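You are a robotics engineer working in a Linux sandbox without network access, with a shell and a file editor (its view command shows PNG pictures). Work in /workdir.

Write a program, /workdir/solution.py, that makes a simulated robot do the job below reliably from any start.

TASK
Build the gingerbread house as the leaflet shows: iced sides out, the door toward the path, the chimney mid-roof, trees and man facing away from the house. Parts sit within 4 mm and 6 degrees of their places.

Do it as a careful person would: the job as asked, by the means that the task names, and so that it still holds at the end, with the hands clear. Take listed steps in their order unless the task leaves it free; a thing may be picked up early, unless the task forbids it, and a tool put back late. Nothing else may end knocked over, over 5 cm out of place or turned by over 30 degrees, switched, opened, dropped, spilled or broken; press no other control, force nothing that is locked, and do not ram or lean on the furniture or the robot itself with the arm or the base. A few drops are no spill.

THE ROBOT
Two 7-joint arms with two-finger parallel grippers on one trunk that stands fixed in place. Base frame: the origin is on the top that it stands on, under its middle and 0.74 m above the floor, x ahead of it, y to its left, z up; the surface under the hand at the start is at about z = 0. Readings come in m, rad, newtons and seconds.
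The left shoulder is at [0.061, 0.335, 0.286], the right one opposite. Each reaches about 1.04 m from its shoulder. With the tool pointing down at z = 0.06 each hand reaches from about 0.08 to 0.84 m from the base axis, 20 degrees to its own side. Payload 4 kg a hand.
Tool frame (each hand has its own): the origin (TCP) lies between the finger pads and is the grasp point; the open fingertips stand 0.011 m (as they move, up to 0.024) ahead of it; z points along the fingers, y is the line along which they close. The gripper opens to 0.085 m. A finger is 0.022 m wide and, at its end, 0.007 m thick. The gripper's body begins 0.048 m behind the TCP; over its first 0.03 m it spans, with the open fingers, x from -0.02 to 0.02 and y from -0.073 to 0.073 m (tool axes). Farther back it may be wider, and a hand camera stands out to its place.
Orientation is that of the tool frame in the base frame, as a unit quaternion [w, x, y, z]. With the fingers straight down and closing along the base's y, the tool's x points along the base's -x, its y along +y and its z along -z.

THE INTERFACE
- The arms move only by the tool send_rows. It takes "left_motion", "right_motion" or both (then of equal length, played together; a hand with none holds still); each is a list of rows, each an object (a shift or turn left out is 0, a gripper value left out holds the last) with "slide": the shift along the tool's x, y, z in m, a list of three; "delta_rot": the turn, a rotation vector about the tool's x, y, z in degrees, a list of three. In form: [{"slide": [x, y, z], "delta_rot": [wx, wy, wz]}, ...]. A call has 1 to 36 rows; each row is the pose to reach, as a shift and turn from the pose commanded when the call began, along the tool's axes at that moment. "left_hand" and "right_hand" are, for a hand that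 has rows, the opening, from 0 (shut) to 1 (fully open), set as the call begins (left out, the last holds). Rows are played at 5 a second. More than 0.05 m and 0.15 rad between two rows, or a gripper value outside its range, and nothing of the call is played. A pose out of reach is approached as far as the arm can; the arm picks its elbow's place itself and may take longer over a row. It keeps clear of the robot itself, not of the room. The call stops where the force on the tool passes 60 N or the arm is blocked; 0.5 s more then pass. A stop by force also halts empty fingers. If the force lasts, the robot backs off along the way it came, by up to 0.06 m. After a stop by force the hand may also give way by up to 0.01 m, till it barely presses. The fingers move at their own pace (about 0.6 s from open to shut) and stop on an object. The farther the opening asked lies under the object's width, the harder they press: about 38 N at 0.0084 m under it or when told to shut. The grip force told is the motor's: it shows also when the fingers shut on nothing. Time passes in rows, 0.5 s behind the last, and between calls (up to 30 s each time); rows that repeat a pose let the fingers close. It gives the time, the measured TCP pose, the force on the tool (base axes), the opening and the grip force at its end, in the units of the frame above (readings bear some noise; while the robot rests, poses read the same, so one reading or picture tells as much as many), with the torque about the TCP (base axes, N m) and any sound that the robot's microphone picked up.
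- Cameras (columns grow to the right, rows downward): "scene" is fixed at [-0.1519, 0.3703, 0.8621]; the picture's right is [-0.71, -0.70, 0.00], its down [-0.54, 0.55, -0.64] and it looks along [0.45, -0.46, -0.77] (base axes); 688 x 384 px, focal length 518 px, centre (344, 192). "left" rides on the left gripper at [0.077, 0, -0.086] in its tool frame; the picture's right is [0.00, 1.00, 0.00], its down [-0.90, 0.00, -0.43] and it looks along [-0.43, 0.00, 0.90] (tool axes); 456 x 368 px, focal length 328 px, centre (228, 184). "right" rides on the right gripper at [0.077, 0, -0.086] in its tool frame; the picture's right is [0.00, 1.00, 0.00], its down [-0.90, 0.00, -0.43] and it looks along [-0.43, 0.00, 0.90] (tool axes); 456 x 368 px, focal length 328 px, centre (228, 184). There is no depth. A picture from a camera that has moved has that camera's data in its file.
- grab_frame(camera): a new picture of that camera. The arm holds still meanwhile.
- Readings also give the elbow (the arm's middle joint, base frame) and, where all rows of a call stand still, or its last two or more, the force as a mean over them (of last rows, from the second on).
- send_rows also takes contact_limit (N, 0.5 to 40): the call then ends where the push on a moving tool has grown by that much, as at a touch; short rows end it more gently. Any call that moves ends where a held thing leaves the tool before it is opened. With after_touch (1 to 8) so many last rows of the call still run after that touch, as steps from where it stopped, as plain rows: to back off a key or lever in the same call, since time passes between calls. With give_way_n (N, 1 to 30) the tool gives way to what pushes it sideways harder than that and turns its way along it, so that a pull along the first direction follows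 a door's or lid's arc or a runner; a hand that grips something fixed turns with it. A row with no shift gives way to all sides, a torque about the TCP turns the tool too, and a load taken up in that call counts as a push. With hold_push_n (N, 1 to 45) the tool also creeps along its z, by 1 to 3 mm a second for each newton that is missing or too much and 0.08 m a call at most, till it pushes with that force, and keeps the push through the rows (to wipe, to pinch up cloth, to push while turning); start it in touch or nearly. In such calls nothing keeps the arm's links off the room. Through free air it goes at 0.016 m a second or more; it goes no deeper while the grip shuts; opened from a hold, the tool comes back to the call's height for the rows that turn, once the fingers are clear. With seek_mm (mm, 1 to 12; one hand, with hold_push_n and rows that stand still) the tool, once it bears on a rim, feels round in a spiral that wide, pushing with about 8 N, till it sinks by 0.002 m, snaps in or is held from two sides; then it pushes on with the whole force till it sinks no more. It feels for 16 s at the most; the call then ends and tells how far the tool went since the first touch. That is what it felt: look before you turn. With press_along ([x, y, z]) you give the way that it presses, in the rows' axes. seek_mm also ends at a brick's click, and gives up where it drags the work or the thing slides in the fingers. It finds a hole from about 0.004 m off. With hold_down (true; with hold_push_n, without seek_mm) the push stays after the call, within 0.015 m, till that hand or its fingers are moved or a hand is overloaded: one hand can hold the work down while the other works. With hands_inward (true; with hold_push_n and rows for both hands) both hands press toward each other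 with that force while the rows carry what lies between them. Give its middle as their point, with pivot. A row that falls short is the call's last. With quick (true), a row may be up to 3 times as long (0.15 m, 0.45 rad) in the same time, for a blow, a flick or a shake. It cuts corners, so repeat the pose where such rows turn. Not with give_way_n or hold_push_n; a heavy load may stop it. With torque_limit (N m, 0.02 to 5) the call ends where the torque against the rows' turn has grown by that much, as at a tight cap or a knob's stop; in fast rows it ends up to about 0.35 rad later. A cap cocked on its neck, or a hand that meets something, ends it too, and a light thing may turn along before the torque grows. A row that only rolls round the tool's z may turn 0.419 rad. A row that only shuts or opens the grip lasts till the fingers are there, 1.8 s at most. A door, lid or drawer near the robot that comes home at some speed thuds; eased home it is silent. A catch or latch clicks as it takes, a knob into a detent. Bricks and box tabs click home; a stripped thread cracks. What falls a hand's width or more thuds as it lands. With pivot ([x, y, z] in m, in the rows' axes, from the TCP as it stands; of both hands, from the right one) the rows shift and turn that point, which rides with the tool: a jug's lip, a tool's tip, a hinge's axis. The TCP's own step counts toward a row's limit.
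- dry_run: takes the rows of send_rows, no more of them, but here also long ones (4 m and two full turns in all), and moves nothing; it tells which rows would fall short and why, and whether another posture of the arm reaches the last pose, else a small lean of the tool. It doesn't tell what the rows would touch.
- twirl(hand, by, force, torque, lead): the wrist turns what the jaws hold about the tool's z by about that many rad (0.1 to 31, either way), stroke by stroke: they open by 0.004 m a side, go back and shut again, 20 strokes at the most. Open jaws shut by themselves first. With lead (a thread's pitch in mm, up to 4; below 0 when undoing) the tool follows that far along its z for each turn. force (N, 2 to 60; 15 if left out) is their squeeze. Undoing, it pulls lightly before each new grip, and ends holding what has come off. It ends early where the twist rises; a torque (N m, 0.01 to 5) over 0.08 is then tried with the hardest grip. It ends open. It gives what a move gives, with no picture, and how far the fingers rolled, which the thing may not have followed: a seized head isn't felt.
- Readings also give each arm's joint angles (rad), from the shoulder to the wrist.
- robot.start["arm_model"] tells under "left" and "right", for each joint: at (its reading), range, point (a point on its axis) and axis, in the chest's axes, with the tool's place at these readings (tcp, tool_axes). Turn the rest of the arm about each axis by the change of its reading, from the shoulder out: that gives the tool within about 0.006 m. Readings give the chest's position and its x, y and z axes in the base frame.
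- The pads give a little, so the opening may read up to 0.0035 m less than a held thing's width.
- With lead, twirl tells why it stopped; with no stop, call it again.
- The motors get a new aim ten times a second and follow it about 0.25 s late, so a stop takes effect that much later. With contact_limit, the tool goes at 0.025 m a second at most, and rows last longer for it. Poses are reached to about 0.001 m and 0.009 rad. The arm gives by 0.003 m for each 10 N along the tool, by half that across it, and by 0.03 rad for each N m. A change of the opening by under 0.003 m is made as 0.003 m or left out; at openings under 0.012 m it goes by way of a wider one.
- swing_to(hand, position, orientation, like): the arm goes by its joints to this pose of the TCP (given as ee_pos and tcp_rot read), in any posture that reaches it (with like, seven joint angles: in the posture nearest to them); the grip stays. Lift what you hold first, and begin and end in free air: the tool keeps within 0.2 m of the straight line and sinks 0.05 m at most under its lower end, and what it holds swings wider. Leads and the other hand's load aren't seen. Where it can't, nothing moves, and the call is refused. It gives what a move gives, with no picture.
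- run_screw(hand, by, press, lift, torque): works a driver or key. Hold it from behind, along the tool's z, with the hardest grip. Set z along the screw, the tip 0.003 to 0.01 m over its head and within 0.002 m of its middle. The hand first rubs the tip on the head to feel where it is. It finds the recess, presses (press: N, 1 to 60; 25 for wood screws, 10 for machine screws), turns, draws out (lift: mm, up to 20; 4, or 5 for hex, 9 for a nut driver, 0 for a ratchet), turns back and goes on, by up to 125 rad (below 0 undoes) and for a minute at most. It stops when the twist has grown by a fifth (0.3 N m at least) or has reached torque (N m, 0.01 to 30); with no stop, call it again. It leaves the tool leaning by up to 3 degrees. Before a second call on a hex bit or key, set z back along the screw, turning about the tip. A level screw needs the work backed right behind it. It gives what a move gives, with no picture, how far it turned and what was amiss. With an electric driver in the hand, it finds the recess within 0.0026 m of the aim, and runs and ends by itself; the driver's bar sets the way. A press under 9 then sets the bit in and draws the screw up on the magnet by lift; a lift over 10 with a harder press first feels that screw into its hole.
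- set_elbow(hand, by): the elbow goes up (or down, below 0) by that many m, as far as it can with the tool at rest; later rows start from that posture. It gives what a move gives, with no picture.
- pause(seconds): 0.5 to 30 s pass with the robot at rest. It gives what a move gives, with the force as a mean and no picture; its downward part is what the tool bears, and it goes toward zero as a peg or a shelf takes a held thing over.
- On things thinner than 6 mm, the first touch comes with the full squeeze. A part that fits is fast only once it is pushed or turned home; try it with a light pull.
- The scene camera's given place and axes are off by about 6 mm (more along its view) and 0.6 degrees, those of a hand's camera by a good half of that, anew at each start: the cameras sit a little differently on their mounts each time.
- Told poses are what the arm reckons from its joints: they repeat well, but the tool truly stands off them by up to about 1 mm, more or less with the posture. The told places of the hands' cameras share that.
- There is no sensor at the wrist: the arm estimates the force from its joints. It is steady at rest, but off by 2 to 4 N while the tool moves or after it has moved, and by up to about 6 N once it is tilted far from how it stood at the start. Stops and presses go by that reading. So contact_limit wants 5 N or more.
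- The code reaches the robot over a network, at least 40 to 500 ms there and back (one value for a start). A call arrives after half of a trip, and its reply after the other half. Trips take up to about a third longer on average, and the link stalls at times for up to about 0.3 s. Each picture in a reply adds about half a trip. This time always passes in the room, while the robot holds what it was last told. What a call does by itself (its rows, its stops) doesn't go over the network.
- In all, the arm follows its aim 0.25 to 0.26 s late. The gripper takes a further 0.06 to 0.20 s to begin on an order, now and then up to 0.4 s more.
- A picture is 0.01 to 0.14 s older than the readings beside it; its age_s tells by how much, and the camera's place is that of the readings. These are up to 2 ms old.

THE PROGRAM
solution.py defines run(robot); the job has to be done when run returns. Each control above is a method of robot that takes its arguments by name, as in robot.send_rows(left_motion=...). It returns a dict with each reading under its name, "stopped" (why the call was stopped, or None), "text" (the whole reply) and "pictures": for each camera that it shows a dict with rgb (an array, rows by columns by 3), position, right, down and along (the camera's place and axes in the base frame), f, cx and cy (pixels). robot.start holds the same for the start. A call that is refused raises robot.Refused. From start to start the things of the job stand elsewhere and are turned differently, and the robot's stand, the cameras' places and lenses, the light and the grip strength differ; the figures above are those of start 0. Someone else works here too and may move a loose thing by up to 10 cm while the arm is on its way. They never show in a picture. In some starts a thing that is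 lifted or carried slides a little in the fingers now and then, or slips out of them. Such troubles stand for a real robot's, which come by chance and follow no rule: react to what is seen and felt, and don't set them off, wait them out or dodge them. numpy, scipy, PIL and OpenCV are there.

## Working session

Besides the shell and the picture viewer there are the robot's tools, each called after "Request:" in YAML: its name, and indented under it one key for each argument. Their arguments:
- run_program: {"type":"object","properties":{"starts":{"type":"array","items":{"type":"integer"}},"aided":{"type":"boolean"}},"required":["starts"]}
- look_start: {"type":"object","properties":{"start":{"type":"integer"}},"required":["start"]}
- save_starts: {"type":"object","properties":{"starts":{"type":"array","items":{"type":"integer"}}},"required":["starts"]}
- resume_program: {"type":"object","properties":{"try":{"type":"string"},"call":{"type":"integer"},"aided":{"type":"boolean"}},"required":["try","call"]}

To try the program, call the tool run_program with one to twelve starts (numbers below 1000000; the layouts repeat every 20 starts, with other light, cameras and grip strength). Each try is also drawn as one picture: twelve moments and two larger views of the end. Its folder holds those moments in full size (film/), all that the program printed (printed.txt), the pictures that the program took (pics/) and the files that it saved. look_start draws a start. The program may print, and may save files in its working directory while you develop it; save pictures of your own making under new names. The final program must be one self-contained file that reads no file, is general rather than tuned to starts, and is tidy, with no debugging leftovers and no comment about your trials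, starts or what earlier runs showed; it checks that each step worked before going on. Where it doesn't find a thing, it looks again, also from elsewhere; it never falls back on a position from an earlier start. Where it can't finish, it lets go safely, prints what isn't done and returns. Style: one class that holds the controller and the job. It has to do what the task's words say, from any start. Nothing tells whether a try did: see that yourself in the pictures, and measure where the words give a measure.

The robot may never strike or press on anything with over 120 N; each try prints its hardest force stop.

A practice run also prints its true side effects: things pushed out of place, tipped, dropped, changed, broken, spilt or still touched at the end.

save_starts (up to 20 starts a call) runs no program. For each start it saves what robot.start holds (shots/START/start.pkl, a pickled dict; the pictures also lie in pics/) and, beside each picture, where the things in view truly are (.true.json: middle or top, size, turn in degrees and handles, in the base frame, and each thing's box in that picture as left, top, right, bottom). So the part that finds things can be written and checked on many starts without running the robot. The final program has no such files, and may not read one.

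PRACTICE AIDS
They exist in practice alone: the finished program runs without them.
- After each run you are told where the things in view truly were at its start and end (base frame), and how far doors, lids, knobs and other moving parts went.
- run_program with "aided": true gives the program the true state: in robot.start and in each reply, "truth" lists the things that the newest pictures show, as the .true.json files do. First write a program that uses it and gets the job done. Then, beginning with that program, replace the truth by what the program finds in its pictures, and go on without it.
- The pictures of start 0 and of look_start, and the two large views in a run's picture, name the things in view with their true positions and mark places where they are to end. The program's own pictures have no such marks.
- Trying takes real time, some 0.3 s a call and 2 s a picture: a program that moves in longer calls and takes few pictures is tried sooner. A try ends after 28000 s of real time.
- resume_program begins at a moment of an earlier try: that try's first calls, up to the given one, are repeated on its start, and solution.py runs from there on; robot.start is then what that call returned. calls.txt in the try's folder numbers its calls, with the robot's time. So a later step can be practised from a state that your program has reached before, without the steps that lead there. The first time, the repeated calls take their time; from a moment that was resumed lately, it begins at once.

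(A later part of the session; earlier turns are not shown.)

```bash
cd /workdir && cat src/d_vision.py
```

```text
# ---------------------------------------------------------------- fitting shapes to pictures

# For each colour: log(red / green) and log(green / blue) against white, and their spread.
TINTS = np.array([(.44, .44, .12), (0, 0, .08), (.95, .07, .22), (-.5, .5, .25), (.2, .9, .2),
                  (.3, -.05, .11), (.19, .3, .08), (-.14, -.05, .06)], np.float32)


def white_of(rgb):
    pixels = rgb.reshape(-1, 3)
    darkest = pixels.min(axis=1)
    return np.median(pixels[darkest >= np.percentile(darkest, 90)], axis=0)


def colour_shares(balanced):
    """How much each pixel looks like each colour: one plane for each."""
    red, green, blue = np.log(cv2.GaussianBlur(balanced, (0, 0), 0.7) + 0.04).transpose(2, 0, 1)
    u, v, spread = TINTS.T[..., None, None]
    shares = (1 + ((red - green - u) ** 2 + (green - blue - v) ** 2) / spread ** 2) ** -3
    shares /= shares.sum(axis=0)
    dark = ((-1.0 - red) / 0.3).clip(0, 1) * shares[WHITE]
    shares[WHITE] -= dark
    return np.concatenate([shares, [dark, 0 * dark]])


def lookup(plane, pixels, *first):
    """What the plane holds at these pixels, or at its border for those outside."""
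    columns = np.rint(pixels[..., 0]).astype(int).clip(0, plane.shape[-1] - 1)
    rows = np.rint(pixels[..., 1]).astype(int).clip(0, plane.shape[-2] - 1)
    return plane[(*first, rows, columns)]


def in_picture(view, pixels, margin=0):
    return (np.abs(pixels - view.centre) < view.centre - margin).all(axis=-1)


def match_edges(view, backdrop, shape, pose, reach):
    """Looks up to reach pixels to both sides of the shape's visible edges for the picture's edges."""
    drawing = draw(copied(backdrop), view, shape, pose)
    seen = inv(view.pose) @ pose
    points = moved(seen, shape.edge_points)
    pixels = project(view, points)
    facing = np.einsum("nkj,nj->nk", shape.edge_normals @ seen[:3, :3].T, points) < 0
    bend = (shape.edge_normals[:, 0] * shape.edge_normals[:, 1]).sum(axis=1)
    crease = facing.all(axis=1) & (bend < 0.7)
    outline = (facing[:, 0] != facing[:, 1]) | (facing.all(axis=1) & (bend > 0.9999))
    way = project(view, points + shape.edge_ways @ seen[:3, :3].T) - pixels
    across = way[:, ::-1] * (1, -1) / (norm(way, axis=1, keepdims=True) + 1e-9)
    gap = across * np.where(crease, 2.5, 1.5)[:, None]
    before, after = lookup(drawing.value, pixels - gap), lookup(drawing.value, pixels + gap)
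    farthest = lookup(cv2.erode(drawing.near, np.ones((3, 3))), pixels)
    hand = lookup(cv2.dilate(np.uint8(drawing.value == BLACK), np.ones((5, 5))), pixels)
    use = ((outline | (crease & (before == after))) & (farthest * (points[:, 2] - 1.5) < 1) & (hand == 0)
           & (points[:, 2] > 20) & in_picture(view, pixels, 4))
    if not use.any():
        return None
    pixels, across, before, after = pixels[use], across[use], before[use, None], after[use, None]
    steps = np.arange(-reach - 2, reach + 3)
    line = (pixels[:, None] + across[:, None] * steps[:, None]).astype(np.float32)
    rgb = cv2.remap(view.rgb, line, None, cv2.INTER_LINEAR, borderMode=cv2.BORDER_REPLICATE)
    contrast = norm(rgb[:, 2:] - rgb[:, :-2], axis=2)
    own = lookup(view.shares, line, before)
    lead = own - lookup(view.shares, line, after)
    change = ((lead[:, :-4] + lead[:, 1:-3] - lead[:, 3:-1] - lead[:, 4:]) / 2).clip(0, 1)
    shading = 0.3 * np.minimum(own[:, :-4], own[:, 4:]) * (np.abs(steps[2:-2]) < 4)
    best = (np.maximum(change, shading) * contrast[:, 1:-1] / (1 + (steps[2:-2] / reach) ** 2)).argmax(axis=1)
    rows = np.arange(len(best))
    low, peak, high = (contrast[rows, best + i] for i in range(3))
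    fraction = ((high - low) / (2 * np.maximum(2 * peak - low - high, 1e-4))).clip(-1, 1)
    return SimpleNamespace(points=shape.edge_points[use], across=across, alike=(before == after)[:, 0],
                           found=pixels + across * (best - reach + fraction)[:, None],
                           good=np.where(change[rows, best] > 0.4, 1, 0.4 * (shading[rows, best] > 0.12)) * (peak > 0.04),
                           weight=np.minimum(norm(way[use], axis=1) * shape.edge_lengths[use], 4) / 4)


def edge_misses(view, match, pose):
    """By how many pixels the edges miss, and how that changes with the pose, the camera's pose and the thickness."""
    seen = inv(view.pose) @ pose
    points = moved(seen, match.points)
    misses = ((match.found - project(view, points)) * match.across).sum(axis=1)
    slope = np.c_[match.across, -(match.across * points[:, :2]).sum(axis=1) / points[:, 2]] * view.focal / points[:, 2:]
    own = slope @ seen[:3, :3]
    return misses, np.c_[own, np.radians(np.cross(match.points, own)), -slope, -np.radians(np.cross(points, slope)),
                         own[:, 1] * match.points[:, 1]]


def fit(views, backdrops, shape, pose, spread, reaches=(8, 5, 3, 2), mount_spread=(1e-4,) * 6, squeeze=(0.0, 1e-4)):
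    """Moves the shape till its edges lie on the pictures' edges.

    spread is how far the six numbers of the pose may be off, and mount_spread the same for the camera on
    its mount. squeeze is the shape's change of size along its y, and its spread. In the result, support
    is the share of the outline that the pictures bear out, and length how much of it they show.
    """
    start, mount, squash, cameras = pose, np.zeros(6), squeeze[0], [view.pose for view in views]
    views = [SimpleNamespace(**vars(view)) for view in views]
    stiffness = np.r_[spread, mount_spread, squeeze[1]] ** -2.0
    support = length = 0.0
    for reach in reaches:
        pairs = [(view, match_edges(view, backdrop, shape, pose * (1, 1 + squash, 1, 1), reach))
                 for view, backdrop in zip(views, backdrops)]
        pairs = [pair for pair in pairs if pair[1]]
        if not pairs:
            break
        good, alike, weight = (np.concatenate([vars(match)[name] for _, match in pairs])
                               for name in ("good", "alike", "weight"))
        for tolerance in (reach, reach / 2, reach / 3):
            misses, slopes = map(np.concatenate, zip(*(edge_misses(view, match, pose * (1, 1 + squash, 1, 1))
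                                                       for view, match in pairs)))
            trusted = slopes.T * good * weight / (1 + (misses / tolerance) ** 2) ** 2 / max(tolerance, 1.5) ** 2
            step = np.linalg.solve(trusted @ slopes + np.diag(stiffness),
                                   trusted @ misses - stiffness * np.r_[offset(start, pose), mount, squash - squeeze[0]])
            pose, mount, squash = pose @ nudge(step[:6]), mount + step[6:12], squash + step[12]
            for view, camera in zip(views, cameras):
                view.pose = camera @ nudge(mount)
        length = weight[~alike].sum()
        borne = good * weight * (np.abs(misses) < 1.5)
        support = borne[~alike].sum() / (length + 1)
        support += 0.5 * (borne[alike].sum() - 0.2 * weight[alike].sum()) / (weight.sum() + 1)
    return SimpleNamespace(pose=pose, mount=nudge(mount), squash=squash, support=support, length=length)


# ---------------------------------------------------------------- finding things anywhere

# What a spot of a thing's colour (row) scores on a pixel of each colour (column).
SCORES = np.array([[1, -1, -.3, -.3, -.3, -1, -.2, -1, -.1], [-.3, .5, -.3, -.3, 0, -.5, .3, -1, 0],
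                   [-1.5, -1, 3, -1, -1, 0, -1, -1, 0], [-1, -1, -1, 1.5, -.5, -1, -.3, -.7, 0],
                   [-1.5, -.5, -1, -1, 3, -1, 1, -1, 0], [-1, -1, 0, -1, -1, 5, -1, -1, 0],
                   [0, -1, -1, -1, 0, -1, 1, -1, 0], [0, -1, 0, 0, 0, -1, -.5, 1, 0]], np.float32)
LYING = [turn(x=90), turn(x=-90)]
RESTING = {"roof": [turn(x=-90), turn(x=-90), turn(x=68), turn(x=110)], "cake": [turn()], "board": [turn()],
           "chimney": [turn(), turn(), turn(x=180), turn(y=90), turn(y=-90)] + LYING}
BOARDS = ("cake", "board")


def score_planes(view, backdrop=None):
    """For each colour of a thing, what it scores where.

    Brown gives nothing where the backdrop explains it, and little beyond the table, where there is wood.
    """
    planes = np.tensordot(SCORES, view.shares[:UNKNOWN], 1)
    if backdrop:
        explained = cv2.dilate(np.uint8(np.isin(backdrop.value, (BROWN, RED, GREEN, YELLOW))), np.ones((3, 3)))
        planes[BROWN] = np.minimum(planes[BROWN], np.where(explained, 0, np.where(backdrop.value == UNKNOWN, 0.3, 1)))
    return planes


def agreement(views, backdrops, planes, shape, poses, count=2000):
    """For each pose: how many mm^2 of the shape the pictures' colours speak for, and how many they show."""
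    spots, areas = [], []
    for colour in np.unique(shape.skin_colours):
        those = np.flatnonzero(shape.skin_colours == colour)
        wanted = min(int(count * (0.1 + len(those) / len(shape.skin))), len(those))
        some = those[np.int_((np.arange(wanted) + np.arange(wanted) * 0.618 % 1) * len(those) / wanted)]
        spots.append(some)
        areas.append(shape.skin_areas[some] * len(those) / len(some))
    spots, areas = np.concatenate(spots), np.concatenate(areas)
    skin, normals, colours = shape.skin[spots], shape.skin_normals[spots], shape.skin_colours[spots]
    gain, shown = np.zeros(len(poses)), np.zeros(len(poses))
    for view, backdrop, plane in zip(views, backdrops, planes):
        seen = inv(view.pose) @ poses
        points = skin @ seen[:, :3, :3].transpose(0, 2, 1) + seen[:, None, :3, 3]
        eye = -np.einsum("nij,ni->nj", seen[:, :3, :3], seen[:, :3, 3])
        facing = ((eye @ normals.T - (skin * normals).sum(axis=1)) / norm(eye - shape.middle, axis=1)[:, None]).clip(0)
        pixels = project(view, points)
        clear = in_picture(view, pixels) & (lookup(backdrop.near, pixels) * (points[..., 2] - 3) < 1)
        weight = areas * facing * clear * (points[..., 2] > 20)
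        gain += (weight * lookup(plane, pixels, colours)).sum(axis=1)
        shown += weight.sum(axis=1)
    return gain, shown


def likely_spots(views, backdrops, planes, grid, colour):
    """The points of the grid that have that colour, unexplained, in the pictures that show them."""
    votes = np.zeros(len(grid))
    for view, backdrop, plane in zip(views, backdrops, planes):
        points = moved(inv(view.pose), grid)
        pixels = project(view, points)
        shown = in_picture(view, pixels) & (lookup(backdrop.near, pixels) * points[:, 2] < 1) & (points[:, 2] > 20)
        fresh = lookup(cv2.blur(np.float32(plane[colour] > 0.4), (7, 7)), pixels) > 0.25
        empty = lookup(cv2.dilate(plane[colour], np.ones((7, 7))), pixels) < -0.5
        votes += shown * (fresh - 2.0 * empty)
    return grid[votes >= min(2, len(views))]


def seek(views, backdrops, planes, kind, colour, spots, ground, rng):
    """Rough poses of that kind of thing with that colour at the spots, the best first.

    Many random poses are rated and the best of them bettered step by step. ground gives the height under points.
    """
    if not len(spots):
        return []
    shape, count, level = shape_of(kind), 4000, kind in BOARDS
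    feet = shape.corners[np.unique((shape.corners @ rng.normal(size=(3, 200))).argmax(axis=0))]

    def rated(rotations, middles, resting, samples):
        poses = np.tile(np.eye(4), (len(middles), 1, 1))
        poses[:, :3, :3], poses[:, :3, 3] = rotations, middles - rotations @ shape.middle
        under = feet @ rotations.transpose(0, 2, 1) + poses[:, None, :3, 3]
        sunk = (ground(under) - under[..., 2]).max(axis=1)
        poses[:, 2, 3] += np.where(resting, sunk, np.maximum(sunk - 2, 0))
        return poses, agreement(views, backdrops, planes, shape, poses, samples)[0]

    usual = np.array(RESTING.get(kind, [turn(), turn()] + LYING))[:, :3, :3]
    rotations = (Rotation.from_rotvec(np.outer(rng.uniform(0, 2 * np.pi, count), (0, 0, 1))).as_matrix()
                 @ usual[rng.integers(len(usual), size=count)])
    resting = level | (rng.random(count) < 0.7)
    rotations = np.where(resting[:, None, None], rotations, Rotation.from_quat(rng.normal(size=(count, 4))).as_matrix())
    arms = shape.middle - rng.choice(shape.skin[shape.skin_colours == colour], count)
    poses, gains = rated(rotations, rng.choice(spots, count) + np.einsum("nij,nj->ni", rotations, arms), resting, 130)
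    swing = 70 / max(norm(feet - shape.middle, axis=1).max(), 45)
    for size, kept, samples in np.geomspace((14, 150, 130), (1.2, 12, 450), 14):
        kept, brood = int(kept), 800 // int(kept)
        parents = np.repeat(poses[np.argsort(-gains)[:kept]], brood, axis=0)
        steps = rng.normal(size=(len(parents), 6)) * size * rng.uniform(0.3, 1, (len(parents), 1))
        steps[level | (rng.random(len(steps)) < 0.5), 2:5] = steps[::brood] = 0
        turned = Rotation.from_rotvec(swing * steps[:, 3:], degrees=True).as_matrix() @ parents[:, :3, :3]
        middles = parents[:, :3, :3] @ shape.middle + parents[:, :3, 3] + steps[:, :3]
        children, marks = rated(turned, middles, level, samples)
        best = marks.reshape(kept, brood).argmax(axis=1) + np.arange(kept) * brood
        poses, gains = children[best], marks[best]
    distinct = []
    for pose in poses[np.argsort(-gains)]:
        if all(norm(offset(pose, other)) > 12 for other in distinct):
            distinct.append(pose)
    return distinct[:4]


def look_alikes(kind, pose):
    """The pose and those in which the thing fills much the same room."""
    middle = shape_of(kind).middle * (0, 0, 1)
    turns = [turn(), turn(z=180)]
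    if kind in ("wall", "roof", "man"):
        turns += [turn(x=180), turn(y=180)]
    if kind == "chimney":
        turns = [flip @ spin for flip in (turn(), turn(x=180)) for spin in (turn(), turn(z=90))]
    if kind == "cake":
        turns += [turn(z=90), turn(z=-90)]
    return [pose @ shift(*middle) @ change @ shift(*-middle) for change in turns]


def rated_fit(views, backdrops, planes, kind, guess, spread, reaches=(8, 5, 3, 2)):
    """A fit, with the share of its colours that the pictures bear out and its merit among rival fits."""
    found = fit(views, backdrops, shape_of(kind), guess, spread, reaches)
    gain, shown = (x[0] for x in agreement(views, backdrops, planes, shape_of(kind), found.pose[None]))
    found.kind, found.share, found.merit = kind, gain / (shown + 1), gain * (0.3 + found.support) if gain > 0 else gain
    found.sure = found.support > 0.55 and found.share > 0.2 and found.length > 12
    return found


def best_fit(views, backdrops, planes, kind, guesses):
    """Fits the thing from each guess and then as its look-alikes, and keeps what the pictures bear out best."""
    spread = (10, 10, 1, 0.1, 0.1, 5) if kind in BOARDS else (6, 6, 6, 8, 8, 8)
    for reaches in ((12, 8, 5, 3), (5, 3, 2)):
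        best = max((rated_fit(views, backdrops, planes, kind, guess, spread, reaches) for guess in guesses),
                   key=lambda found: found.merit)
        guesses = look_alikes(kind, best.pose)
    return best


# ---------------------------------------------------------------- measuring a part in the hand

PADS = shift(z=12)


def slipped(slips):
    """For rows of x, z and tilt: how a plate has moved between the pads, in the tool frame."""
    poses = np.tile(np.eye(4), (len(slips), 1, 1))
    poses[:, :3, :3] = Rotation.from_rotvec(slips[:, 2:] * (0, 1, 0), degrees=True).as_matrix()
    poses[:, [0, 2], 3] = slips[:, :2]
    return PADS @ poses @ inv(PADS)


def read_rim(view, backdrop):
    """A plate in the fingers is seen edge on. For each row of the picture along that line: how much it
    looks like gingerbread, how much like a corner, and how wide the rim is where that shows clearly."""
    ends = project(view, moved(inv(view.pose) @ view.tool, [(0, 0, -10), (40, 0, 60)]))
    rows = np.arange(len(view.rgb))
    line = np.c_[np.polyval(np.polyfit(ends[:, 1], ends[:, 0], 1), rows), rows]
    brown = np.where(view.rgb[..., 0] < 0.17, 0, score_planes(view, backdrop)[BROWN])
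    band = cv2.remap(view.rgb, np.float32(line[:, None] + np.arange(-80, 81)[:, None] * (0.25, 0)), None, cv2.INTER_CUBIC)
    warming = gaussian_filter(band @ (1, 1, -2), (1.5, 3), order=(0, 1))
    left, right = warming[:, :70], -warming[:, 90:]
    grey = np.sqrt(band[:, 60:101].mean(axis=(1, 2)).clip(0) + 0.02)
    sharp = np.abs(gaussian_filter(grey, 1, order=1)) - np.abs(gaussian_filter(grey, 4, order=1))
    peaks = np.flatnonzero((sharp[1:-1] > sharp[2:]) & (sharp[1:-1] >= sharp[:-2])) + 1
    low, peak, high = sharp[peaks - 1], sharp[peaks], sharp[peaks + 1]
    places = peaks + (high - low) / (2 * (2 * peak - low - high))
    strengths = 3.5 * np.tanh((peak / (1.5 * np.median(np.abs(sharp)) + 1e-6) - 1.5) / 3.5)
    return SimpleNamespace(brown=lookup(cv2.blur(brown, (5, 1)), line),
                           corner=(strengths - (rows[:-1, None] + 0.5 - places) ** 2 / 4).max(axis=1, initial=-0.7),
                           width=(right.argmax(axis=1) + 90 - left.argmax(axis=1)) / 4,
                           clear=np.minimum(left.max(axis=1), right.max(axis=1)) > 0.004)


def draw_rim(view, kind, holds):
    """For each pose of a plate in the tool frame and each row: its rim's pixels per mm, and where it has a corner."""
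    outline = shape_of(kind).faces[0][0] * (1, 0, 1)
    sides = np.roll(outline, -1, axis=0) - outline
    sides /= norm(sides, axis=1, keepdims=True)
    seen = inv(view.pose) @ view.tool @ holds
    points = outline @ seen[:, :3, :3].transpose(0, 2, 1) + seen[:, None, :3, 3]
    ends, scales = np.float32(project(view, points)[..., 1:]), np.float32(view.focal / points[..., 2:])
    rows = np.arange(len(view.rgb), dtype=np.float32)
    scale, side = np.zeros((len(holds), len(rows)), np.float32), np.full((len(holds), len(rows)), -1)
    for i in range(len(outline)):
        share = (rows - ends[:, i - 1]) / (ends[:, i] - ends[:, i - 1] + 1e-6)
        this = (scales[:, i - 1] + share * (scales[:, i] - scales[:, i - 1])) * (np.abs(share - 0.5) <= 0.5)
        side[this > scale] = i - 1
        scale = np.maximum(scale, this)
    corner = ((sides @ sides.T)[side[:, 1:], side[:, :-1]] < 0.92) | (np.abs(np.diff(scale)) > 0.03 * scale[:, 1:])
    corner[:, 1:] &= ~corner[:, :-1]
    return scale, corner


def rim_scores(view, rim, kind, holds, thickness):
    scale, corner = draw_rim(view, kind, holds)
    as_wide = np.exp(-0.5 * (rim.width - thickness * scale) ** 2) - 0.2
    return corner @ rim.corner + ((scale > 0) * (0.15 * rim.brown + 0.12 * as_wide * rim.clear)).sum(axis=1)


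def note_rim(view, backdrop, kind, hold):
    """How a plate that has just been gripped appears: slips are later measured against this."""
    rim, scale = read_rim(view, backdrop), draw_rim(view, kind, hold[None])[0][0]
    seen = rim.clear & (scale > 0)
    thickness = np.median(np.r_[rim.width[seen] / scale[seen], 5.8]).clip(5.2, 6.5)
    slips = np.mgrid[-3:3:19j, -2:2:9j, -2:2:9j].reshape(3, -1).T
    holds = slipped(slips) @ hold
    scores = rim_scores(view, rim, kind, holds, thickness) - ((slips / (1.5, 1.5, 1)) ** 2).sum(axis=1) / 2
    return SimpleNamespace(hold=holds[scores.argmax()], thickness=thickness, slip=np.zeros(3))


def find_slip(view, backdrop, kind, noted, pressed):
    """How far the plate has slipped since it was noted.

    Most likely it sits as it did. Else it has slid, rather downward than sideways; it tilts only when pressed on something.
    """
    slips = noted.slip * (0, 0, 1) + np.mgrid[-14:14:57j, -8:29:38j, -1:1:3j].reshape(3, -1).T
    if pressed:
        slips = np.r_[slips, noted.slip + np.mgrid[-2:2:9j, -12:1:14j, -9:9:19j].reshape(3, -1).T]
    rests = np.array([noted.slip, (0, 0, 0)])
    x, z, tilt = np.moveaxis(slips - rests[:, None], 2, 0)
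    down_x, _, down_z = -view.tool[2, :3]
    slid = 4 + np.hypot(x, z) / 15 + np.minimum(3 * (x * down_z - z * down_x) ** 2 + 9 * (x * down_x + z * down_z < 0), 4.5)
    pushed = np.where(pressed & (z <= 0), 3 + np.abs(x) + np.abs(z) / 5 + np.abs(tilt) / 3, np.inf)
    costs = np.r_[3 * x ** 2 + 2 * z ** 2 + 5 * tilt ** 2, slid + 5 * tilt ** 2, pushed[:1]]
    scores = rim_scores(view, read_rim(view, backdrop), kind, slipped(slips) @ noted.hold, noted.thickness)
    case, best = np.unravel_index((scores - costs).argmax(), costs.shape)
    return rests[case] if case < 2 else slips[best]


def likely_holds(view, backdrop, kind, grasp):
    """The likeliest poses in the tool frame of a part that may have slid or turned far between the pads."""
    slips = (product((-6, 0, 6), (0, 6), range(-24, 25, 8), range(-48, 49, 6)) if grasp.hold == "knob" else
             product(range(-12, 13, 4), range(-4, 17, 4), range(-40, 41, 5) if grasp.hold == "edge" else [0], [0]))
    holds = np.array([shift(x, 0, z) @ PADS @ turn(y=tilt) @ turn(z=roll) @ inv(grasp.pose @ PADS) for x, z, tilt, roll in slips])
    gains = agreement([view], [backdrop], [score_planes(view, backdrop)], shape_of(kind), view.tool @ holds, 600)[0]
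    return holds[np.argsort(-gains)[:7]]


def fit_held(view, backdrop, kind, holds, spread, squeeze):
    """The best fit from these poses in the tool frame. spread counts at the pads, which squash the part."""
    fits = []
    for hold in holds:
        at_pads = make_shape(placed(inv(PADS) @ hold, shape_of(kind).faces))
        fits.append(fit([view], [backdrop], at_pads, view.tool @ PADS, spread, squeeze=squeeze))
        fits[-1].pose = fits[-1].pose @ inv(PADS) @ hold
    return max(fits, key=lambda found: found.support)
```

```bash
cd /workdir && cat src/a_geometry.py src/b_shapes.py src/c_render.py
```

```text
"""Builds the gingerbread house of the leaflet with two arms and their hand cameras.

The parts are found by fitting their shapes to pictures, taken with a light grip, measured
again in the hand and set into their slots under a force limit. Lengths are in mm, angles in
degrees, and a pose is a 4 x 4 matrix. A part's frame has its origin in the middle of its
lower edge, x along that edge, z up and the iced side toward -y. The cake board's frame lies
in the middle of its top, with the path toward -y.
"""
from functools import lru_cache, partial
from itertools import permutations, product
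from types import SimpleNamespace

import cv2
import numpy as np
from numpy.linalg import inv, norm
from scipy.ndimage import gaussian_filter, maximum_filter, uniform_filter
from scipy.spatial.transform import Rotation

# ---------------------------------------------------------------- poses


def frame(rotation=None, origin=(0, 0, 0)):
    pose = np.eye(4)
    if rotation is not None:
        pose[:3, :3] = rotation
    pose[:3, 3] = origin
    return pose


def shift(x=0.0, y=0.0, z=0.0):
    return frame(None, (x, y, z))


def turn(x=0.0, y=0.0, z=0.0):
    """The pose turned by the rotation vector (x, y, z)."""
    return frame(Rotation.from_rotvec((x, y, z), degrees=True).as_matrix())


def nudge(step):
    """The pose of six numbers: a shift and a rotation vector."""
    return shift(*step[:3]) @ turn(*step[3:])


def offset(pose, other):
    """The six numbers that lead from pose to other, in the axes of pose."""
    change = inv(pose) @ other
    return np.r_[change[:3, 3], Rotation.from_matrix(change[:3, :3]).as_rotvec(degrees=True)]


def moved(pose, points):
    return np.asarray(points, float) @ pose[:3, :3].T + pose[:3, 3]


def between(pose, other, length, angle=6.0):
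    """Poses along the straight way to other, at most length and angle apart."""
    step = offset(pose, other)
    count = int(max(norm(step[:3]) / length, norm(step[3:]) / angle)) + 1
    return [pose @ nudge(step * (i + 1) / count) for i in range(count)]


def paced(path, length, angle):
    """Poses along the path after its first, at most length and angle apart."""
    steps = np.array([offset(pose, other) for pose, other in zip(path, path[1:])])
    sizes = np.maximum(norm(steps[:, :3], axis=1) / length, norm(steps[:, 3:], axis=1) / angle) + 1e-6
    marks = np.r_[0, sizes.cumsum()]
    places = np.interp(np.linspace(0, marks[-1], int(marks[-1]) + 2)[1:-1], marks, np.arange(len(path)))
    return [path[int(place)] @ nudge(steps[int(place)] * (place % 1)) for place in places] + [path[-1]]


def levelled(pose, height):
    return shift(*pose[:2, 3], height) @ turn(z=np.degrees(np.arctan2(pose[1, 0], pose[0, 0])))


def unit(vector):
    return vector / norm(vector)


DOWN = turn(y=180)

# ---------------------------------------------------------------- shapes

BROWN, WHITE, RED, GREEN, YELLOW, PINK, TAN, SLATE, BLACK, UNKNOWN = range(10)


def loft(rings, colour):
    """The faces of a solid whose cross-sections are rings, each anticlockwise seen from the first."""
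    rings = np.array(rings, float)
    sides = [np.array([a[i], b[i], b[i + 1], a[i + 1]])
             for a, b in zip(rings, rings[1:]) for i in range(-1, len(a) - 1)]
    return [(corners, colour) for corners in [rings[0], rings[-1][::-1]] + sides]


def at_depth(outline, y):
    return np.insert(np.array(outline, float), 1, y, axis=1)


def prism(outline, colour=BROWN, front=-3.0, back=3.0):
    return loft([at_depth(outline, front), at_depth(outline, back)], colour)


def mirrored(half):
    return list(half) + [(-x, z) for x, z in half[::-1] if x]


def rectangle(x0, x1, z0, z1):
    return [(x0, z0), (x1, z0), (x1, z1), (x0, z1)]


def arc(x, z, radius, start=0.0, end=330.0, count=12):
    angles = np.radians(np.linspace(start, end, count))
    return list(np.c_[x + radius * np.cos(angles), z + radius * np.sin(angles)])


def block(x0, x1, y0, y1, z0, z1, colour):
    return prism(rectangle(x0, x1, z0, z1), colour, y0, y1)


def icing(outline, colour, y=-3.5):
    return [(at_depth(outline, y), colour)]


def piping(line, width=1.9):
    """A white line of icing through these points."""
    line = np.array(line, float)
    side = np.gradient(line, axis=0) @ [[0, -1], [1, 0]]
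    side *= width / 2 / norm(side, axis=1, keepdims=True)
    return icing(np.r_[line + side, (line - side)[::-1]], WHITE)


def candy(x, z, radius, colour, y=-3.0):
    return loft([at_depth(arc(x, z, radius * r), y - radius * h) for r, h in ((.5, .6), (.9, .3), (1, 0))], colour)


def placed(pose, faces):
    return [(moved(pose, corners), colour) for corners, colour in faces]


def window(x, z, half):
    panes = [icing(rectangle(x + a, x + a + half - 2, z + b, z + b + half - 2), YELLOW, -4.0)[0]
             for a, b in product((1 - half, 1), repeat=2)]
    return icing(rectangle(x - half - 1, x + half + 1, z - half - 1, z + half + 1), WHITE) + panes


def wall_faces():
    faces = prism(mirrored([(54.8, 0), (54.8, 62.4), (45.6, 62.4), (43.6, 58.4), (43.6, 31.3),
                            (36.4, 31.3), (36.4, 58.4), (34.4, 62.4)]))
    for x in range(-24, 25, 12):
        faces += candy(x, 17.3, 2.3, GREEN if x % 24 else RED)
    return faces + window(-16, 35.3, 9.8) + window(16, 35.3, 9.8)


def gable_faces(door):
    faces = prism(mirrored([(32.3, 0), (34.3, 4), (34.3, 32.5), (41.6, 32.5), (41.6, 4), (43.6, 0), (49.7, 0),
                            (49.7, 52), (59.9, 63.9), (56.6, 67.5), (53, 65.3), (47.8, 59.5), (0, 99.6)]))
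    faces += piping([(39, 59), (0, 89)], 3) + piping([(0, 89), (-39, 59)], 3)
    if not door:
        return faces + window(0, 45.3, 13.6)
    return (faces + icing([(-13.7, 10), (13.7, 10)] + arc(0, 36, 13.7, 0, 180, 7), WHITE)
            + icing([(-11.7, 10), (11.7, 10)] + arc(0, 36, 11.7, 0, 180, 7), RED, -4.0)
            + icing(arc(0, 68.5, 8.3), GREEN) + icing(arc(0, 68.5, 5.4), BROWN, -4.0))


def roof_faces():
    faces = prism(mirrored([(33.5, 0.3), (35, 4), (35, 10.7), (44.7, 10.7), (44.7, 4), (46.2, 0.3),
                            (57.5, 0.3), (57.5, 71.7)]))
    faces += loft([at_depth(arc(0, 34, r), y) for r, y in ((7.1, -16.6), (9.4, -12.5), (9.8, -3))], RED)
    for side in (-1, 1):
        faces += candy(32 * side, 60, 3.3, GREEN) + candy(48 * side, 60, 3.3, YELLOW)
    along = np.linspace(0, 1, 7)
    for z, x in product((23, 37, 51), range(-54, 54, 18)):
        faces += piping(np.c_[x + 18 * along, z - 8.3 * np.sin(np.pi * along)])
    return faces


def chimney_faces():
    faces = prism(mirrored([(0, 12.3), (14.7, 0), (14.7, 39.5)]), BROWN, -11.9, 11.9)
    stripes = [icing(rectangle(-13, 13, z - 1.3, z + 1.3), WHITE, -12.4)[0] for z in (21.3, 31.3)]
    return faces + stripes + placed(turn(z=180), stripes) + block(-15.3, 15.3, -12.5, 12.5, 39.5, 42.3, WHITE)


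def tree_faces():
    return (prism(mirrored([(14, 0), (14, 12), (19.7, 12), (10.4, 30), (15.6, 30), (6, 46), (10.5, 46), (0, 65.3)]))
            + icing(mirrored([(17.5, 13.5), (8.6, 31.2), (13.4, 31.8), (4.6, 47), (8.8, 47.5), (0, 62.5)]), GREEN))


def man_faces():
    faces = prism(mirrored([(14, 0), (14, 12), (13, 16), (7.9, 28.4), (7.9, 34), (16.5, 33.3), (19.4, 36.6), (17.5, 41),
                            (5.2, 44.6), *arc(0, 51.7, 8.3, -30, 60, 4), (0, 60)]))
    for z in (26.8, 32.8, 38.8):
        faces += candy(0, z, 1.9, RED)
    for line in ([(0, 12.6), (0, 21)], [(14.4, 34.7), (14.4, 40.6)], [(-14.4, 34.7), (-14.4, 40.6)],
                 [(-4, 50), (0, 48), (4, 50)]):
        faces += piping(line)
    return faces


def slot_faces(pose, length, stop, colour):
    """Two rails of that length for a plate to stand between, with a stop at either end."""
    def rail(near, half):
        return prism([(near, 0), (near + 5.8, 0), (near + 5.8, 6), (near + 2.9, 8.6), (near, 6)], colour, -half, half)

    half = placed(turn(z=90), rail(3.75, length / 2)) + rail(stop, 7)
    return placed(pose, half + placed(turn(z=180), half))


SLOTS = {"wall": [shift(38, 30) @ turn(z=90), shift(-38, 30) @ turn(z=-90)],
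         "tree": [shift(-72, -52), shift(72, -52)], "man": [shift(30, -82)]}
PATH = {RED: [(3, -24), (-3, -63)], YELLOW: [(-3, -37)], GREEN: [(3, -50)]}


def cake_faces():
    edge = ((97.5, 0), (99.5, 2), (99.5, 8), (97.5, 10))
    faces = placed(turn(x=-90), loft([at_depth(rectangle(-h, h, -h, h), y) for h, y in edge], WHITE))
    for kind, slots in SLOTS.items():
        for slot in slots:
            faces += slot_faces(slot, *((56, 55.8) if kind == "wall" else (28, 14.9)), PINK)
    for colour, spots in PATH.items():
        for x, y in spots:
            faces += placed(turn(x=-90), candy(x, y, 4.8, colour, 0))
    return faces


RACKS = [(-95, 190, 56, 55.8), (-35, 190, 56, 55.8), (30, 195, 56, 50.8), (100, 195, 56, 50.8),
         (-80, -145, 28, 14.9), (-80, -212, 28, 14.9), (-80, -280, 28, 14.9)]


def board_faces():
    faces = block(-149, 149, -329, 329, -12, 0, TAN)
    faces += placed(turn(x=-90), icing(rectangle(-142, 142, -322, 322), SLATE, -0.2))
    for x, y, length, stop in RACKS:
        faces += slot_faces(shift(x, y) @ turn(z=90), length, stop, TAN)
    return faces


def table_faces():
    """The bare top around the parts board, in that board's frame."""
    return placed(turn(x=-90), icing(rectangle(-400, 158, -400, 400), WHITE, 12))


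def make_shape(faces):
    """Faces with their normals, and points along their edges with the two normals that meet there."""
    normals = np.array([np.cross(corners, np.roll(corners, -1, axis=0)).sum(axis=0) for corners, _ in faces])
    normals /= norm(normals, axis=1, keepdims=True)
    edges = {}
    for (corners, _), normal in zip(faces, normals):
        for ends in zip(corners, np.roll(corners, -1, axis=0)):
            edges.setdefault(frozenset(tuple(end.round(2)) for end in ends), list(ends)).append(normal)
    marks = []
    for a, b, *meeting in edges.values():
        count = int(np.ceil(norm(b - a) / 3))
        marks += [(a + (b - a) * (i + 0.5) / count, (b - a) / norm(b - a), meeting[0], meeting[-1],
                   np.full(3, norm(b - a) / count)) for i in range(count)]
    marks = np.array(marks)
    corners = np.concatenate([corners for corners, _ in faces])
    return SimpleNamespace(faces=faces, normals=normals, colours=np.array([colour for _, colour in faces]),
                           corners=corners, first=np.cumsum([0] + [len(c) for c, _ in faces]),
                           middle=(corners.min(axis=0) + corners.max(axis=0)) / 2, edge_points=marks[:, 0],
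                           edge_ways=marks[:, 1], edge_normals=marks[:, 2:4], edge_lengths=marks[:, 4, 0])


def hand_solids(opening):
    """The hand in the tool frame as convex solids, each a list of faces."""
    a, tip = opening / 2, fingertip(opening)
    y, z = (np.interp(opening, (6, 20, 45, 85), each) for each in ((55, 58, 61, 62), (-64, -67.5, -75, -87)))
    finger = [(11, rectangle(a, a + 7.5, tip - 38, tip)),
              (7.5, [(a + 7, tip - 40), (a + 15, tip - 40), (a + 13.5, tip - 9), (a + 7, tip - 5)]),
              (19, [(7, -80), (21, -80), (a + 15, tip - 46), (a + 13, tip - 38), (a + 1, tip - 38)]),
              (14, [(a + 7, tip - 52), (a + 31, tip - 58), (a + 32.5, tip - 48), (a + 28, tip - 43.5), (a + 7, tip - 37)]),
              (14, [(28, -92), (y + 3, z - 8), (y + 8, z + 1), (a + 32.5, tip - 48), (a + 20, tip - 52)])]
    body = [(-20, 20, -42, 42, -100, -50), (-38, 38, -38, 38, -140, -100), (-56, -30, -16, 16, -124, -84),
            (30, 100, -13, 13, -125, -84), (-46, 75, -46, 46, -170, -138), (-46, 46, -46, 46, -330, -170)]
    return ([placed(turn(z=side), prism(outline, BLACK, -half, half)) for half, outline in finger for side in (90, -90)]
            + [block(*box, BLACK) for box in body])


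def fingertip(opening):
    """How far the fingertips stand ahead of the grasp point."""
    return np.sqrt(57.2 ** 2 - (opening / 2 - 4.9) ** 2) - 32.7

# ---------------------------------------------------------------- drawing what a camera should see


def project(view, points):
    """Pixels of points that are given in the camera's axes."""
    return points[..., :2] / np.maximum(points[..., 2:], 1.0) * view.focal + view.centre


def blank(size):
    """A drawing holds, for each pixel, the inverse depth and a value: mostly the colour."""
    return SimpleNamespace(near=np.zeros(size, np.float32), value=np.full(size, UNKNOWN, np.int16))


def copied(drawing):
    return SimpleNamespace(near=drawing.near.copy(), value=drawing.value.copy())


def cut_at_lens(corners):
    kept = []
    for a, b in zip(corners, np.roll(corners, -1, axis=0)):
        if a[2] >= 10:
            kept.append(a)
        if (a[2] >= 10) != (b[2] >= 10):
            kept.append(a + (b - a) * (10 - a[2]) / (b[2] - a[2]))
    return np.array(kept)


def draw(drawing, view, shape, pose, values=None):
    """Adds the shape at that pose to the drawing, behind what is nearer."""
    seen = inv(view.pose) @ pose
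    points, normals = moved(seen, shape.corners), shape.normals @ seen[:3, :3].T
    first = shape.first[:-1]
    reach = (normals * points[first]).sum(axis=1)
    height, width = drawing.near.shape
    for i in np.flatnonzero((reach < -0.01) & (np.maximum.reduceat(points[:, 2], first) > 10)):
        corners = points[first[i]:shape.first[i + 1]]
        if corners[:, 2].min() < 10:
            corners = cut_at_lens(corners)
        pixels = project(view, corners)
        x0, y0 = np.maximum(pixels.min(axis=0), 0).astype(int)
        x1, y1 = np.minimum(pixels.max(axis=0) + 2, (width, height)).astype(int)
        if x0 >= x1 or y0 >= y1:
            continue
        inside = np.zeros((y1 - y0, x1 - x0), np.uint8)
        cv2.fillPoly(inside, [np.round((pixels - (x0, y0)) * 16).astype(np.int32)], 1, shift=4)
        a, b, c = normals[i] / reach[i] / (view.focal, view.focal, 1)
        near = a * (np.arange(x0, x1) - view.centre[0]) + b * (np.arange(y0, y1) - view.centre[1])[:, None] + c
        near = near.clip(1 / corners[:, 2].max(), 1 / corners[:, 2].min())
        front = (inside > 0) & (near > drawing.near[y0:y1, x0:x1])
        drawing.near[y0:y1, x0:x1][front] = near[front]
        drawing.value[y0:y1, x0:x1][front] = (shape.colours if values is None else values)[i]
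    return drawing


def with_skin(shape, spacing):
    """The shape with points spread over its surface, each with its normal, colour and area."""
    far, half = 1e4, int(np.abs(shape.corners - shape.middle).max() / spacing) + 2
    points, owners = [], []
    for side in (turn(), turn(x=180), turn(x=90), turn(x=-90), turn(y=90), turn(y=-90)):
        view = SimpleNamespace(pose=shift(*shape.middle) @ side @ shift(z=-far), focal=far / spacing,
                               centre=np.array([half, half]))
        drawing = draw(blank((2 * half, 2 * half)), view, shape, np.eye(4), np.arange(len(shape.faces)))
        rows, columns = np.nonzero(drawing.near)
        rays = np.c_[(np.c_[columns, rows] - half) / view.focal, np.ones(len(rows))]
        points.append(moved(view.pose, rays / drawing.near[rows, columns, None]))
        owners.append(drawing.value[rows, columns])
    owners = np.concatenate(owners)
    shape.skin = np.concatenate(points).clip(shape.corners.min(axis=0), shape.corners.max(axis=0))
    shape.skin_normals, shape.skin_colours = shape.normals[owners], shape.colours[owners]
    shape.skin_areas = spacing ** 2 / np.abs(shape.skin_normals).sum(axis=1)
    shape.cloud = np.r_[shape.edge_points, shape.skin[::5]]
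    return shape


@lru_cache
def shape_of(kind):
    faces = {"wall": wall_faces, "door gable": lambda: gable_faces(True), "window gable": lambda: gable_faces(False),
             "roof": roof_faces, "chimney": chimney_faces, "tree": tree_faces, "man": man_faces,
             "cake": cake_faces, "board": board_faces, "table": table_faces}[kind]()
    return with_skin(make_shape(faces), {"cake": 2.5, "board": 3.5, "table": 20}.get(kind, 1.5))


@lru_cache
def hand_shape(opening):
    solids = hand_solids(opening)
    shape = make_shape([face for solid in solids for face in solid])
    shape.solids = np.cumsum([0] + [len(solid) for solid in solids[:-1]])
    shape.cloud = np.r_[np.unique(shape.corners, axis=0), shape.edge_points[::3]]
    return shape
```

```bash
cd /workdir && cat dev/wrap.py && cat build.sh lg dev/ed.py dev/rp.py && ls dev runs
```

```text
# ================================================================ DEV ONLY
import pickle as _pk, sys as _sys, time as _tm, traceback as _tb
np.set_printoptions(precision=1, suppress=True, linewidth=220)
_D = SimpleNamespace(t=0, truth=None, looks=[], calls=0, b=None, out=None)
def _p(*a): print('[%6.1f c%d cpu%d]' % (_D.t, _D.calls, _tm.process_time()), *a, file=_D.out, flush=True)
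class _Spy:
    def __init__(s, r): s.r = r; s.start = r.start; s.Refused = r.Refused
    def __getattr__(s, n):
        f = getattr(s.r, n)
        def g(**k):
            _D.calls += 1
            r = f(**k)
            _D.t = r.get('t', _D.t)
            if r.get('truth'): _D.truth = r['truth']
            if r.get('stopped'): _p('   STOP', r['stopped'][:110], [r[h + '_wrist_force'] for h in ('left', 'right') if h + '_motion' in k])
            _D.text = r.get('text')
            if n not in ('grab_frame', 'dry_run'):
                extra = [l for l in r['text'].split('\n') if not l.startswith(('left', 'right', 'chest', 't:', 'stopped'))]
                if extra: _p('   TEXT', extra)
            return r
        return g
def _true(kind, pose):
    if not _D.truth or pose is None: return ''
    name = {'cake': 'cake board', 'board': 'parts board'}.get(kind, 'gingerbread ' + kind)
    mid = shape_of(kind).middle * (1, kind == 'roof', kind not in BOARDS); c = moved(pose, mid)
    ts = [t for t in _D.truth if t['name'] == name]
    if not ts: return 'no truth'
    t = min(ts, key=lambda t: norm(np.array(t['centre']) * 1000 - c))
    yaw = np.degrees(np.arctan2(pose[1, 0], pose[0, 0]))
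    return 'ERR %s yaw %.1f/%s tilt %s' % (c - np.array(t['centre']) * 1000, yaw, t.get('yaw'), t.get('tilt'))
def _six(P): return None if P is None else offset(np.eye(4), P)
def _after(name, show):
    f = getattr(HouseBuilder, name)
    def g(s, *a, **k):
        r = f(s, *a, **k); show(s, r, *a); return r
    setattr(HouseBuilder, name, g)
def _before(name, show):
    f = getattr(HouseBuilder, name)
    def g(s, *a, **k):
        show(s, *a); return f(s, *a, **k)
    setattr(HouseBuilder, name, g)
def _look(s, v, hand):
    _D.looks.append(dict(call=_D.calls, cam=hand.name, pose=v.pose.copy(), tool=v.tool, tint=hand.tint, mount=hand.mount, truth=_D.truth, t=_D.t, by=_sys._getframe(2).f_code.co_name,
                         hands=[(h.opening, h.pose) for h in s.hands], things=s.things(), grasp=vars(hand.grasp) if hasattr(hand, 'grasp') else None,
                         load=hand.load.part.kind if hand.load else None))
_after('look', _look)
_fit0 = fit
def fit(*a, **k):
    _D.fit = _fit0(*a, **k); return _D.fit
_fit_held0 = fit_held
def fit_held(*a):
    f = _fit_held0(*a); _D.sups.append(f.support); return f
_D.sups = []
_measure0 = HouseBuilder.measure_load
def _measure(s, hand, view):
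    _D.sups = []; load = hand.load
    try: _measure0(s, hand, view)
    finally: _p('   held L%d' % (len(_D.looks) - 1), load.part.kind, offset(np.eye(4), load.pose @ hand.grasp.pose), load.rim.slip if load.rim else '', 'sup', *['%.2f' % x for x in _D.sups], 'w %.1f' % hand.opening, _true(load.part.kind, view.tool @ load.pose))
HouseBuilder.measure_load = _measure
_after('close_up', lambda s, r, hand, part: _p('   close', part.kind, _six(part.pose), _true(part.kind, part.pose)))
_after('in_reach', lambda s, r, hand, poses: r or _p('   NOT IN REACH', _D.text))
_after('find_board', lambda s, r, v, kind, *a: _p('find', kind, _six(r), 'sup %.2f' % _D.fit.support, _true(kind, r)))
_after('calibrate', lambda s, r, hand, v: _p('calibrate', hand.name, r, 'sup %.2f' % _D.fit.support, _six(hand.mount), _true('cake', s.cake)))
def _track(s, views, step, *a):
    old = s.cake
    try: return _track0(s, views, step, *a)
    finally: _p('   cake', offset(old, s.cake), 'sup %.2f len %d' % (_D.fit.support, _D.fit.length), _true('cake', s.cake))
_track0 = HouseBuilder.track_cake; HouseBuilder.track_cake = _track
_after('refit', lambda s, f, part, v, sp: _p('   refit L%d' % (len(_D.looks) - 1), part.kind, offset(part.pose, f.pose), 'sup %.2f share %.2f len %d' % (f.support, f.share, f.length), _true(part.kind, f.pose)))
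def _stock(s, r, v):
    for part in s.parts: _p('  part', part.kind, _six(part.pose), _true(part.kind, part.pose))
    _p('done', [int(bool(x.part)) for x in s.steps])
_after('take_stock', _stock)
_after('plan', lambda s, r, step: _p('PLAN', step.kind, _six(r.part.pose), r.hand.name, 'grasp', _six(r.grasp.pose), 'w', r.grasp.width, 'cost %.2f/%.2f' % (r.grasp.cost, r.cost), 'two' if r.two_hands else ''))
_after('set_fingers', lambda s, r, hand, o: hand.squeeze > .5 and o > 0 and _p('   fingers', hand.name, 'ask %.1f w %.1f F %.1f' % (o, hand.opening, hand.squeeze)))
_after('miss', lambda s, r, step, pose: _sys._getframe(2).f_code.co_name in ('set_in', 'check') and _p('   miss', _sys._getframe(2).f_code.co_name, '%.2f' % r, offset(s.cake @ step.poses[0] @ shift(*shape_of(step.kind).middle), pose @ shift(*shape_of(step.kind).middle))))
_before('put_back', lambda s, hand: _p('PUT BACK', hand.name))
_before('hand_over', lambda s, hand, step: _p('HAND OVER', hand.name))
_before('survey', lambda s: _p('SURVEY'))
def _print(*a): _p('>>>', *a); _sys.__stdout__.write(' '.join(map(str, a)) + '\n')
_bp = print
def print(*a, **k):
    if k: _bp(*a, **k)
    else: _p('>>>', *a); _bp(*a)
SETBACKS = 3
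def _prelude(b): pass
def run(robot):
    _D.out = open('log.txt', 'w')
    b = _D.b = HouseBuilder(_Spy(robot))
    try:
        _prelude(b); b.build()
    except Exception:
        _p(_tb.format_exc()); raise
    finally:
        _pk.dump(_D.looks, open('looks.pkl', 'wb')); _p('END')
#!/bin/sh
# build.sh [dev [extra]]
cd /workdir
python - "$@" <<'P'
import glob,sys
s='\n\n'.join(open(f).read().rstrip('\n')+'\n' for f in sorted(glob.glob('src/*.py')))
if len(sys.argv)>1: s+=open('dev/wrap.py').read()+''.join(open(f).read() for f in sys.argv[2:])
open('solution.py','w').write(s)
P
python -m py_compile solution.py
#!/bin/sh
# lg run pattern [context]
sed -e 's/ cpu[0-9]*//' -e 's/  */ /g' -e 's/\[ /[/g' -e 's/ \]/]/g' -e 's/stopped in row \([0-9]*\) (\([a-z]*\) hand): the force on the tool changed[^[]*/touch row \1 /' runs/$1/log.txt | grep -E ${3:+-B$3} "$2" | cut -c1-${W:-170}
def sub(path, old, new, count=1):
    s=open(path).read(); assert old in s,(path,old); open(path,'w').write(s.replace(old,new,count))
def cut(path, start, end, new):
    s=open(path).read(); a=s.index(start); b=s.index(end,a) if end else len(s); open(path,'w').write(s[:a]+new+s[b:])
A,B,C,D,E,F=['/workdir/src/'+n+'.py' for n in 'a_geometry b_shapes c_render d_vision e_arms f_job'.split()]
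from dev.lib import *
from PIL import Image
import json
class Run:
    def __init__(s,name):
        s.d=f'/workdir/runs/{name}'; s.L=pickle.load(open(s.d+'/looks.pkl','rb'))
        s.files=sorted([f for f in glob.glob(s.d+'/pics/*.png') if not f.split('/')[-1].startswith('000_')],key=lambda f:int(f.split('/')[-1].split('_')[0]))
        assert len(s.files)==len(s.L),(len(s.files),len(s.L))
        s.mount={};s.tint={}
        for l in s.L:
            if l['tint'] is not None: s.mount[l['cam']]=l['mount']; s.tint[l['cam']]=l['tint']
    def view(s,i,mount=None):
        l=s.L[i]; raw=np.array(Image.open(s.files[i]).convert('RGB')); w=white_of(raw); c=l['cam']
        rgb=(raw/(s.tint[c]*w.mean())).astype(np.float32)
        return SimpleNamespace(pose=l['tool']@CAMERA@(s.mount[c] if mount is None else mount),tool=l['tool'],focal=327.9,rgb=rgb,shares=colour_shares(rgb),centre=np.array([227.5,183.5]),tint=w/w.mean(),raw=raw,
            hands=[(hand_shape(round(o)),P) for o,P in l['hands']],opening=l['hands'][c=='right'][0],cam=c)
    def builder(s,i=None):
        start=pickle.load(open('/workdir/shots/0/start.pkl','rb')); b=HouseBuilder(SimpleNamespace(start=start))
        if i is not None:
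            for k,P in s.L[i]['things']:
                if k in BOARDS: setattr(b,k,P)
                else: next(p for p in b.parts if p.kind==k and p.pose is None).pose=P
            if b.cake is not None: b.tick_off()
        return b
    def truth(s,idx): return truths([dict(truth=s.L[i]['truth']) for i in idx])
def six(P): return None if P is None else offset(np.eye(4),P)
def bgr(v): return v.raw[...,::-1].copy()
dev:
_all.py
anom.py
ba.py
base.py
cal0.pkl
calib0.py
calib1.py
col.py
ed.py
ex1.py
ex10.py
ex11.py
ex12.py
ex13.py
ex14.py
ex2.py
ex3.py
ex4.py
ex5.py
ex6.py
ex7.py
ex8.py
ex9.py
fake.py
gs.py
kin.py
lib.py
mont.py
rect.py
rp.py
sh.py
show.py
t1.py
t10.py
t11.py
t12.py
t13.py
t14.py
t15.py
t16.py
t17.py
t18.py
t19.py
t2.py
t20.py
t21.py
t22.py
t23.py
t24.py
t25.py
t26.py
t27.py
t28.py
t29.py
t3.py
t30.py
t31.py
t32.py
t33.py
t34.py
t4.py
t5.py
t6.py
t7.py
t8.py
t9.py
wrap.py
xlib.py

runs:
002_start14
003_start0
004_start0
005_start0
006_start0
007_start0
007_start3
007_start9
008_start14
008_start17
008_start3
008_start9
009_start1
009_start3
010_start22
010_start24
010_start25
010_start26
010_start27
010_start28
010_start29
010_start30
011_start24
011_start25
011_start26
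011_start30
012_start24
012_start25
012_start26
012_start30
013_start24
013_start25
013_start26
014_start0
015_start0
016_start31
016_start32
016_start33
016_start34
016_start38
016_start42
017_start0
018_start40
018_start41
018_start43
018_start44
018_start47
018_start55
018_start58
018_start62
fake
```

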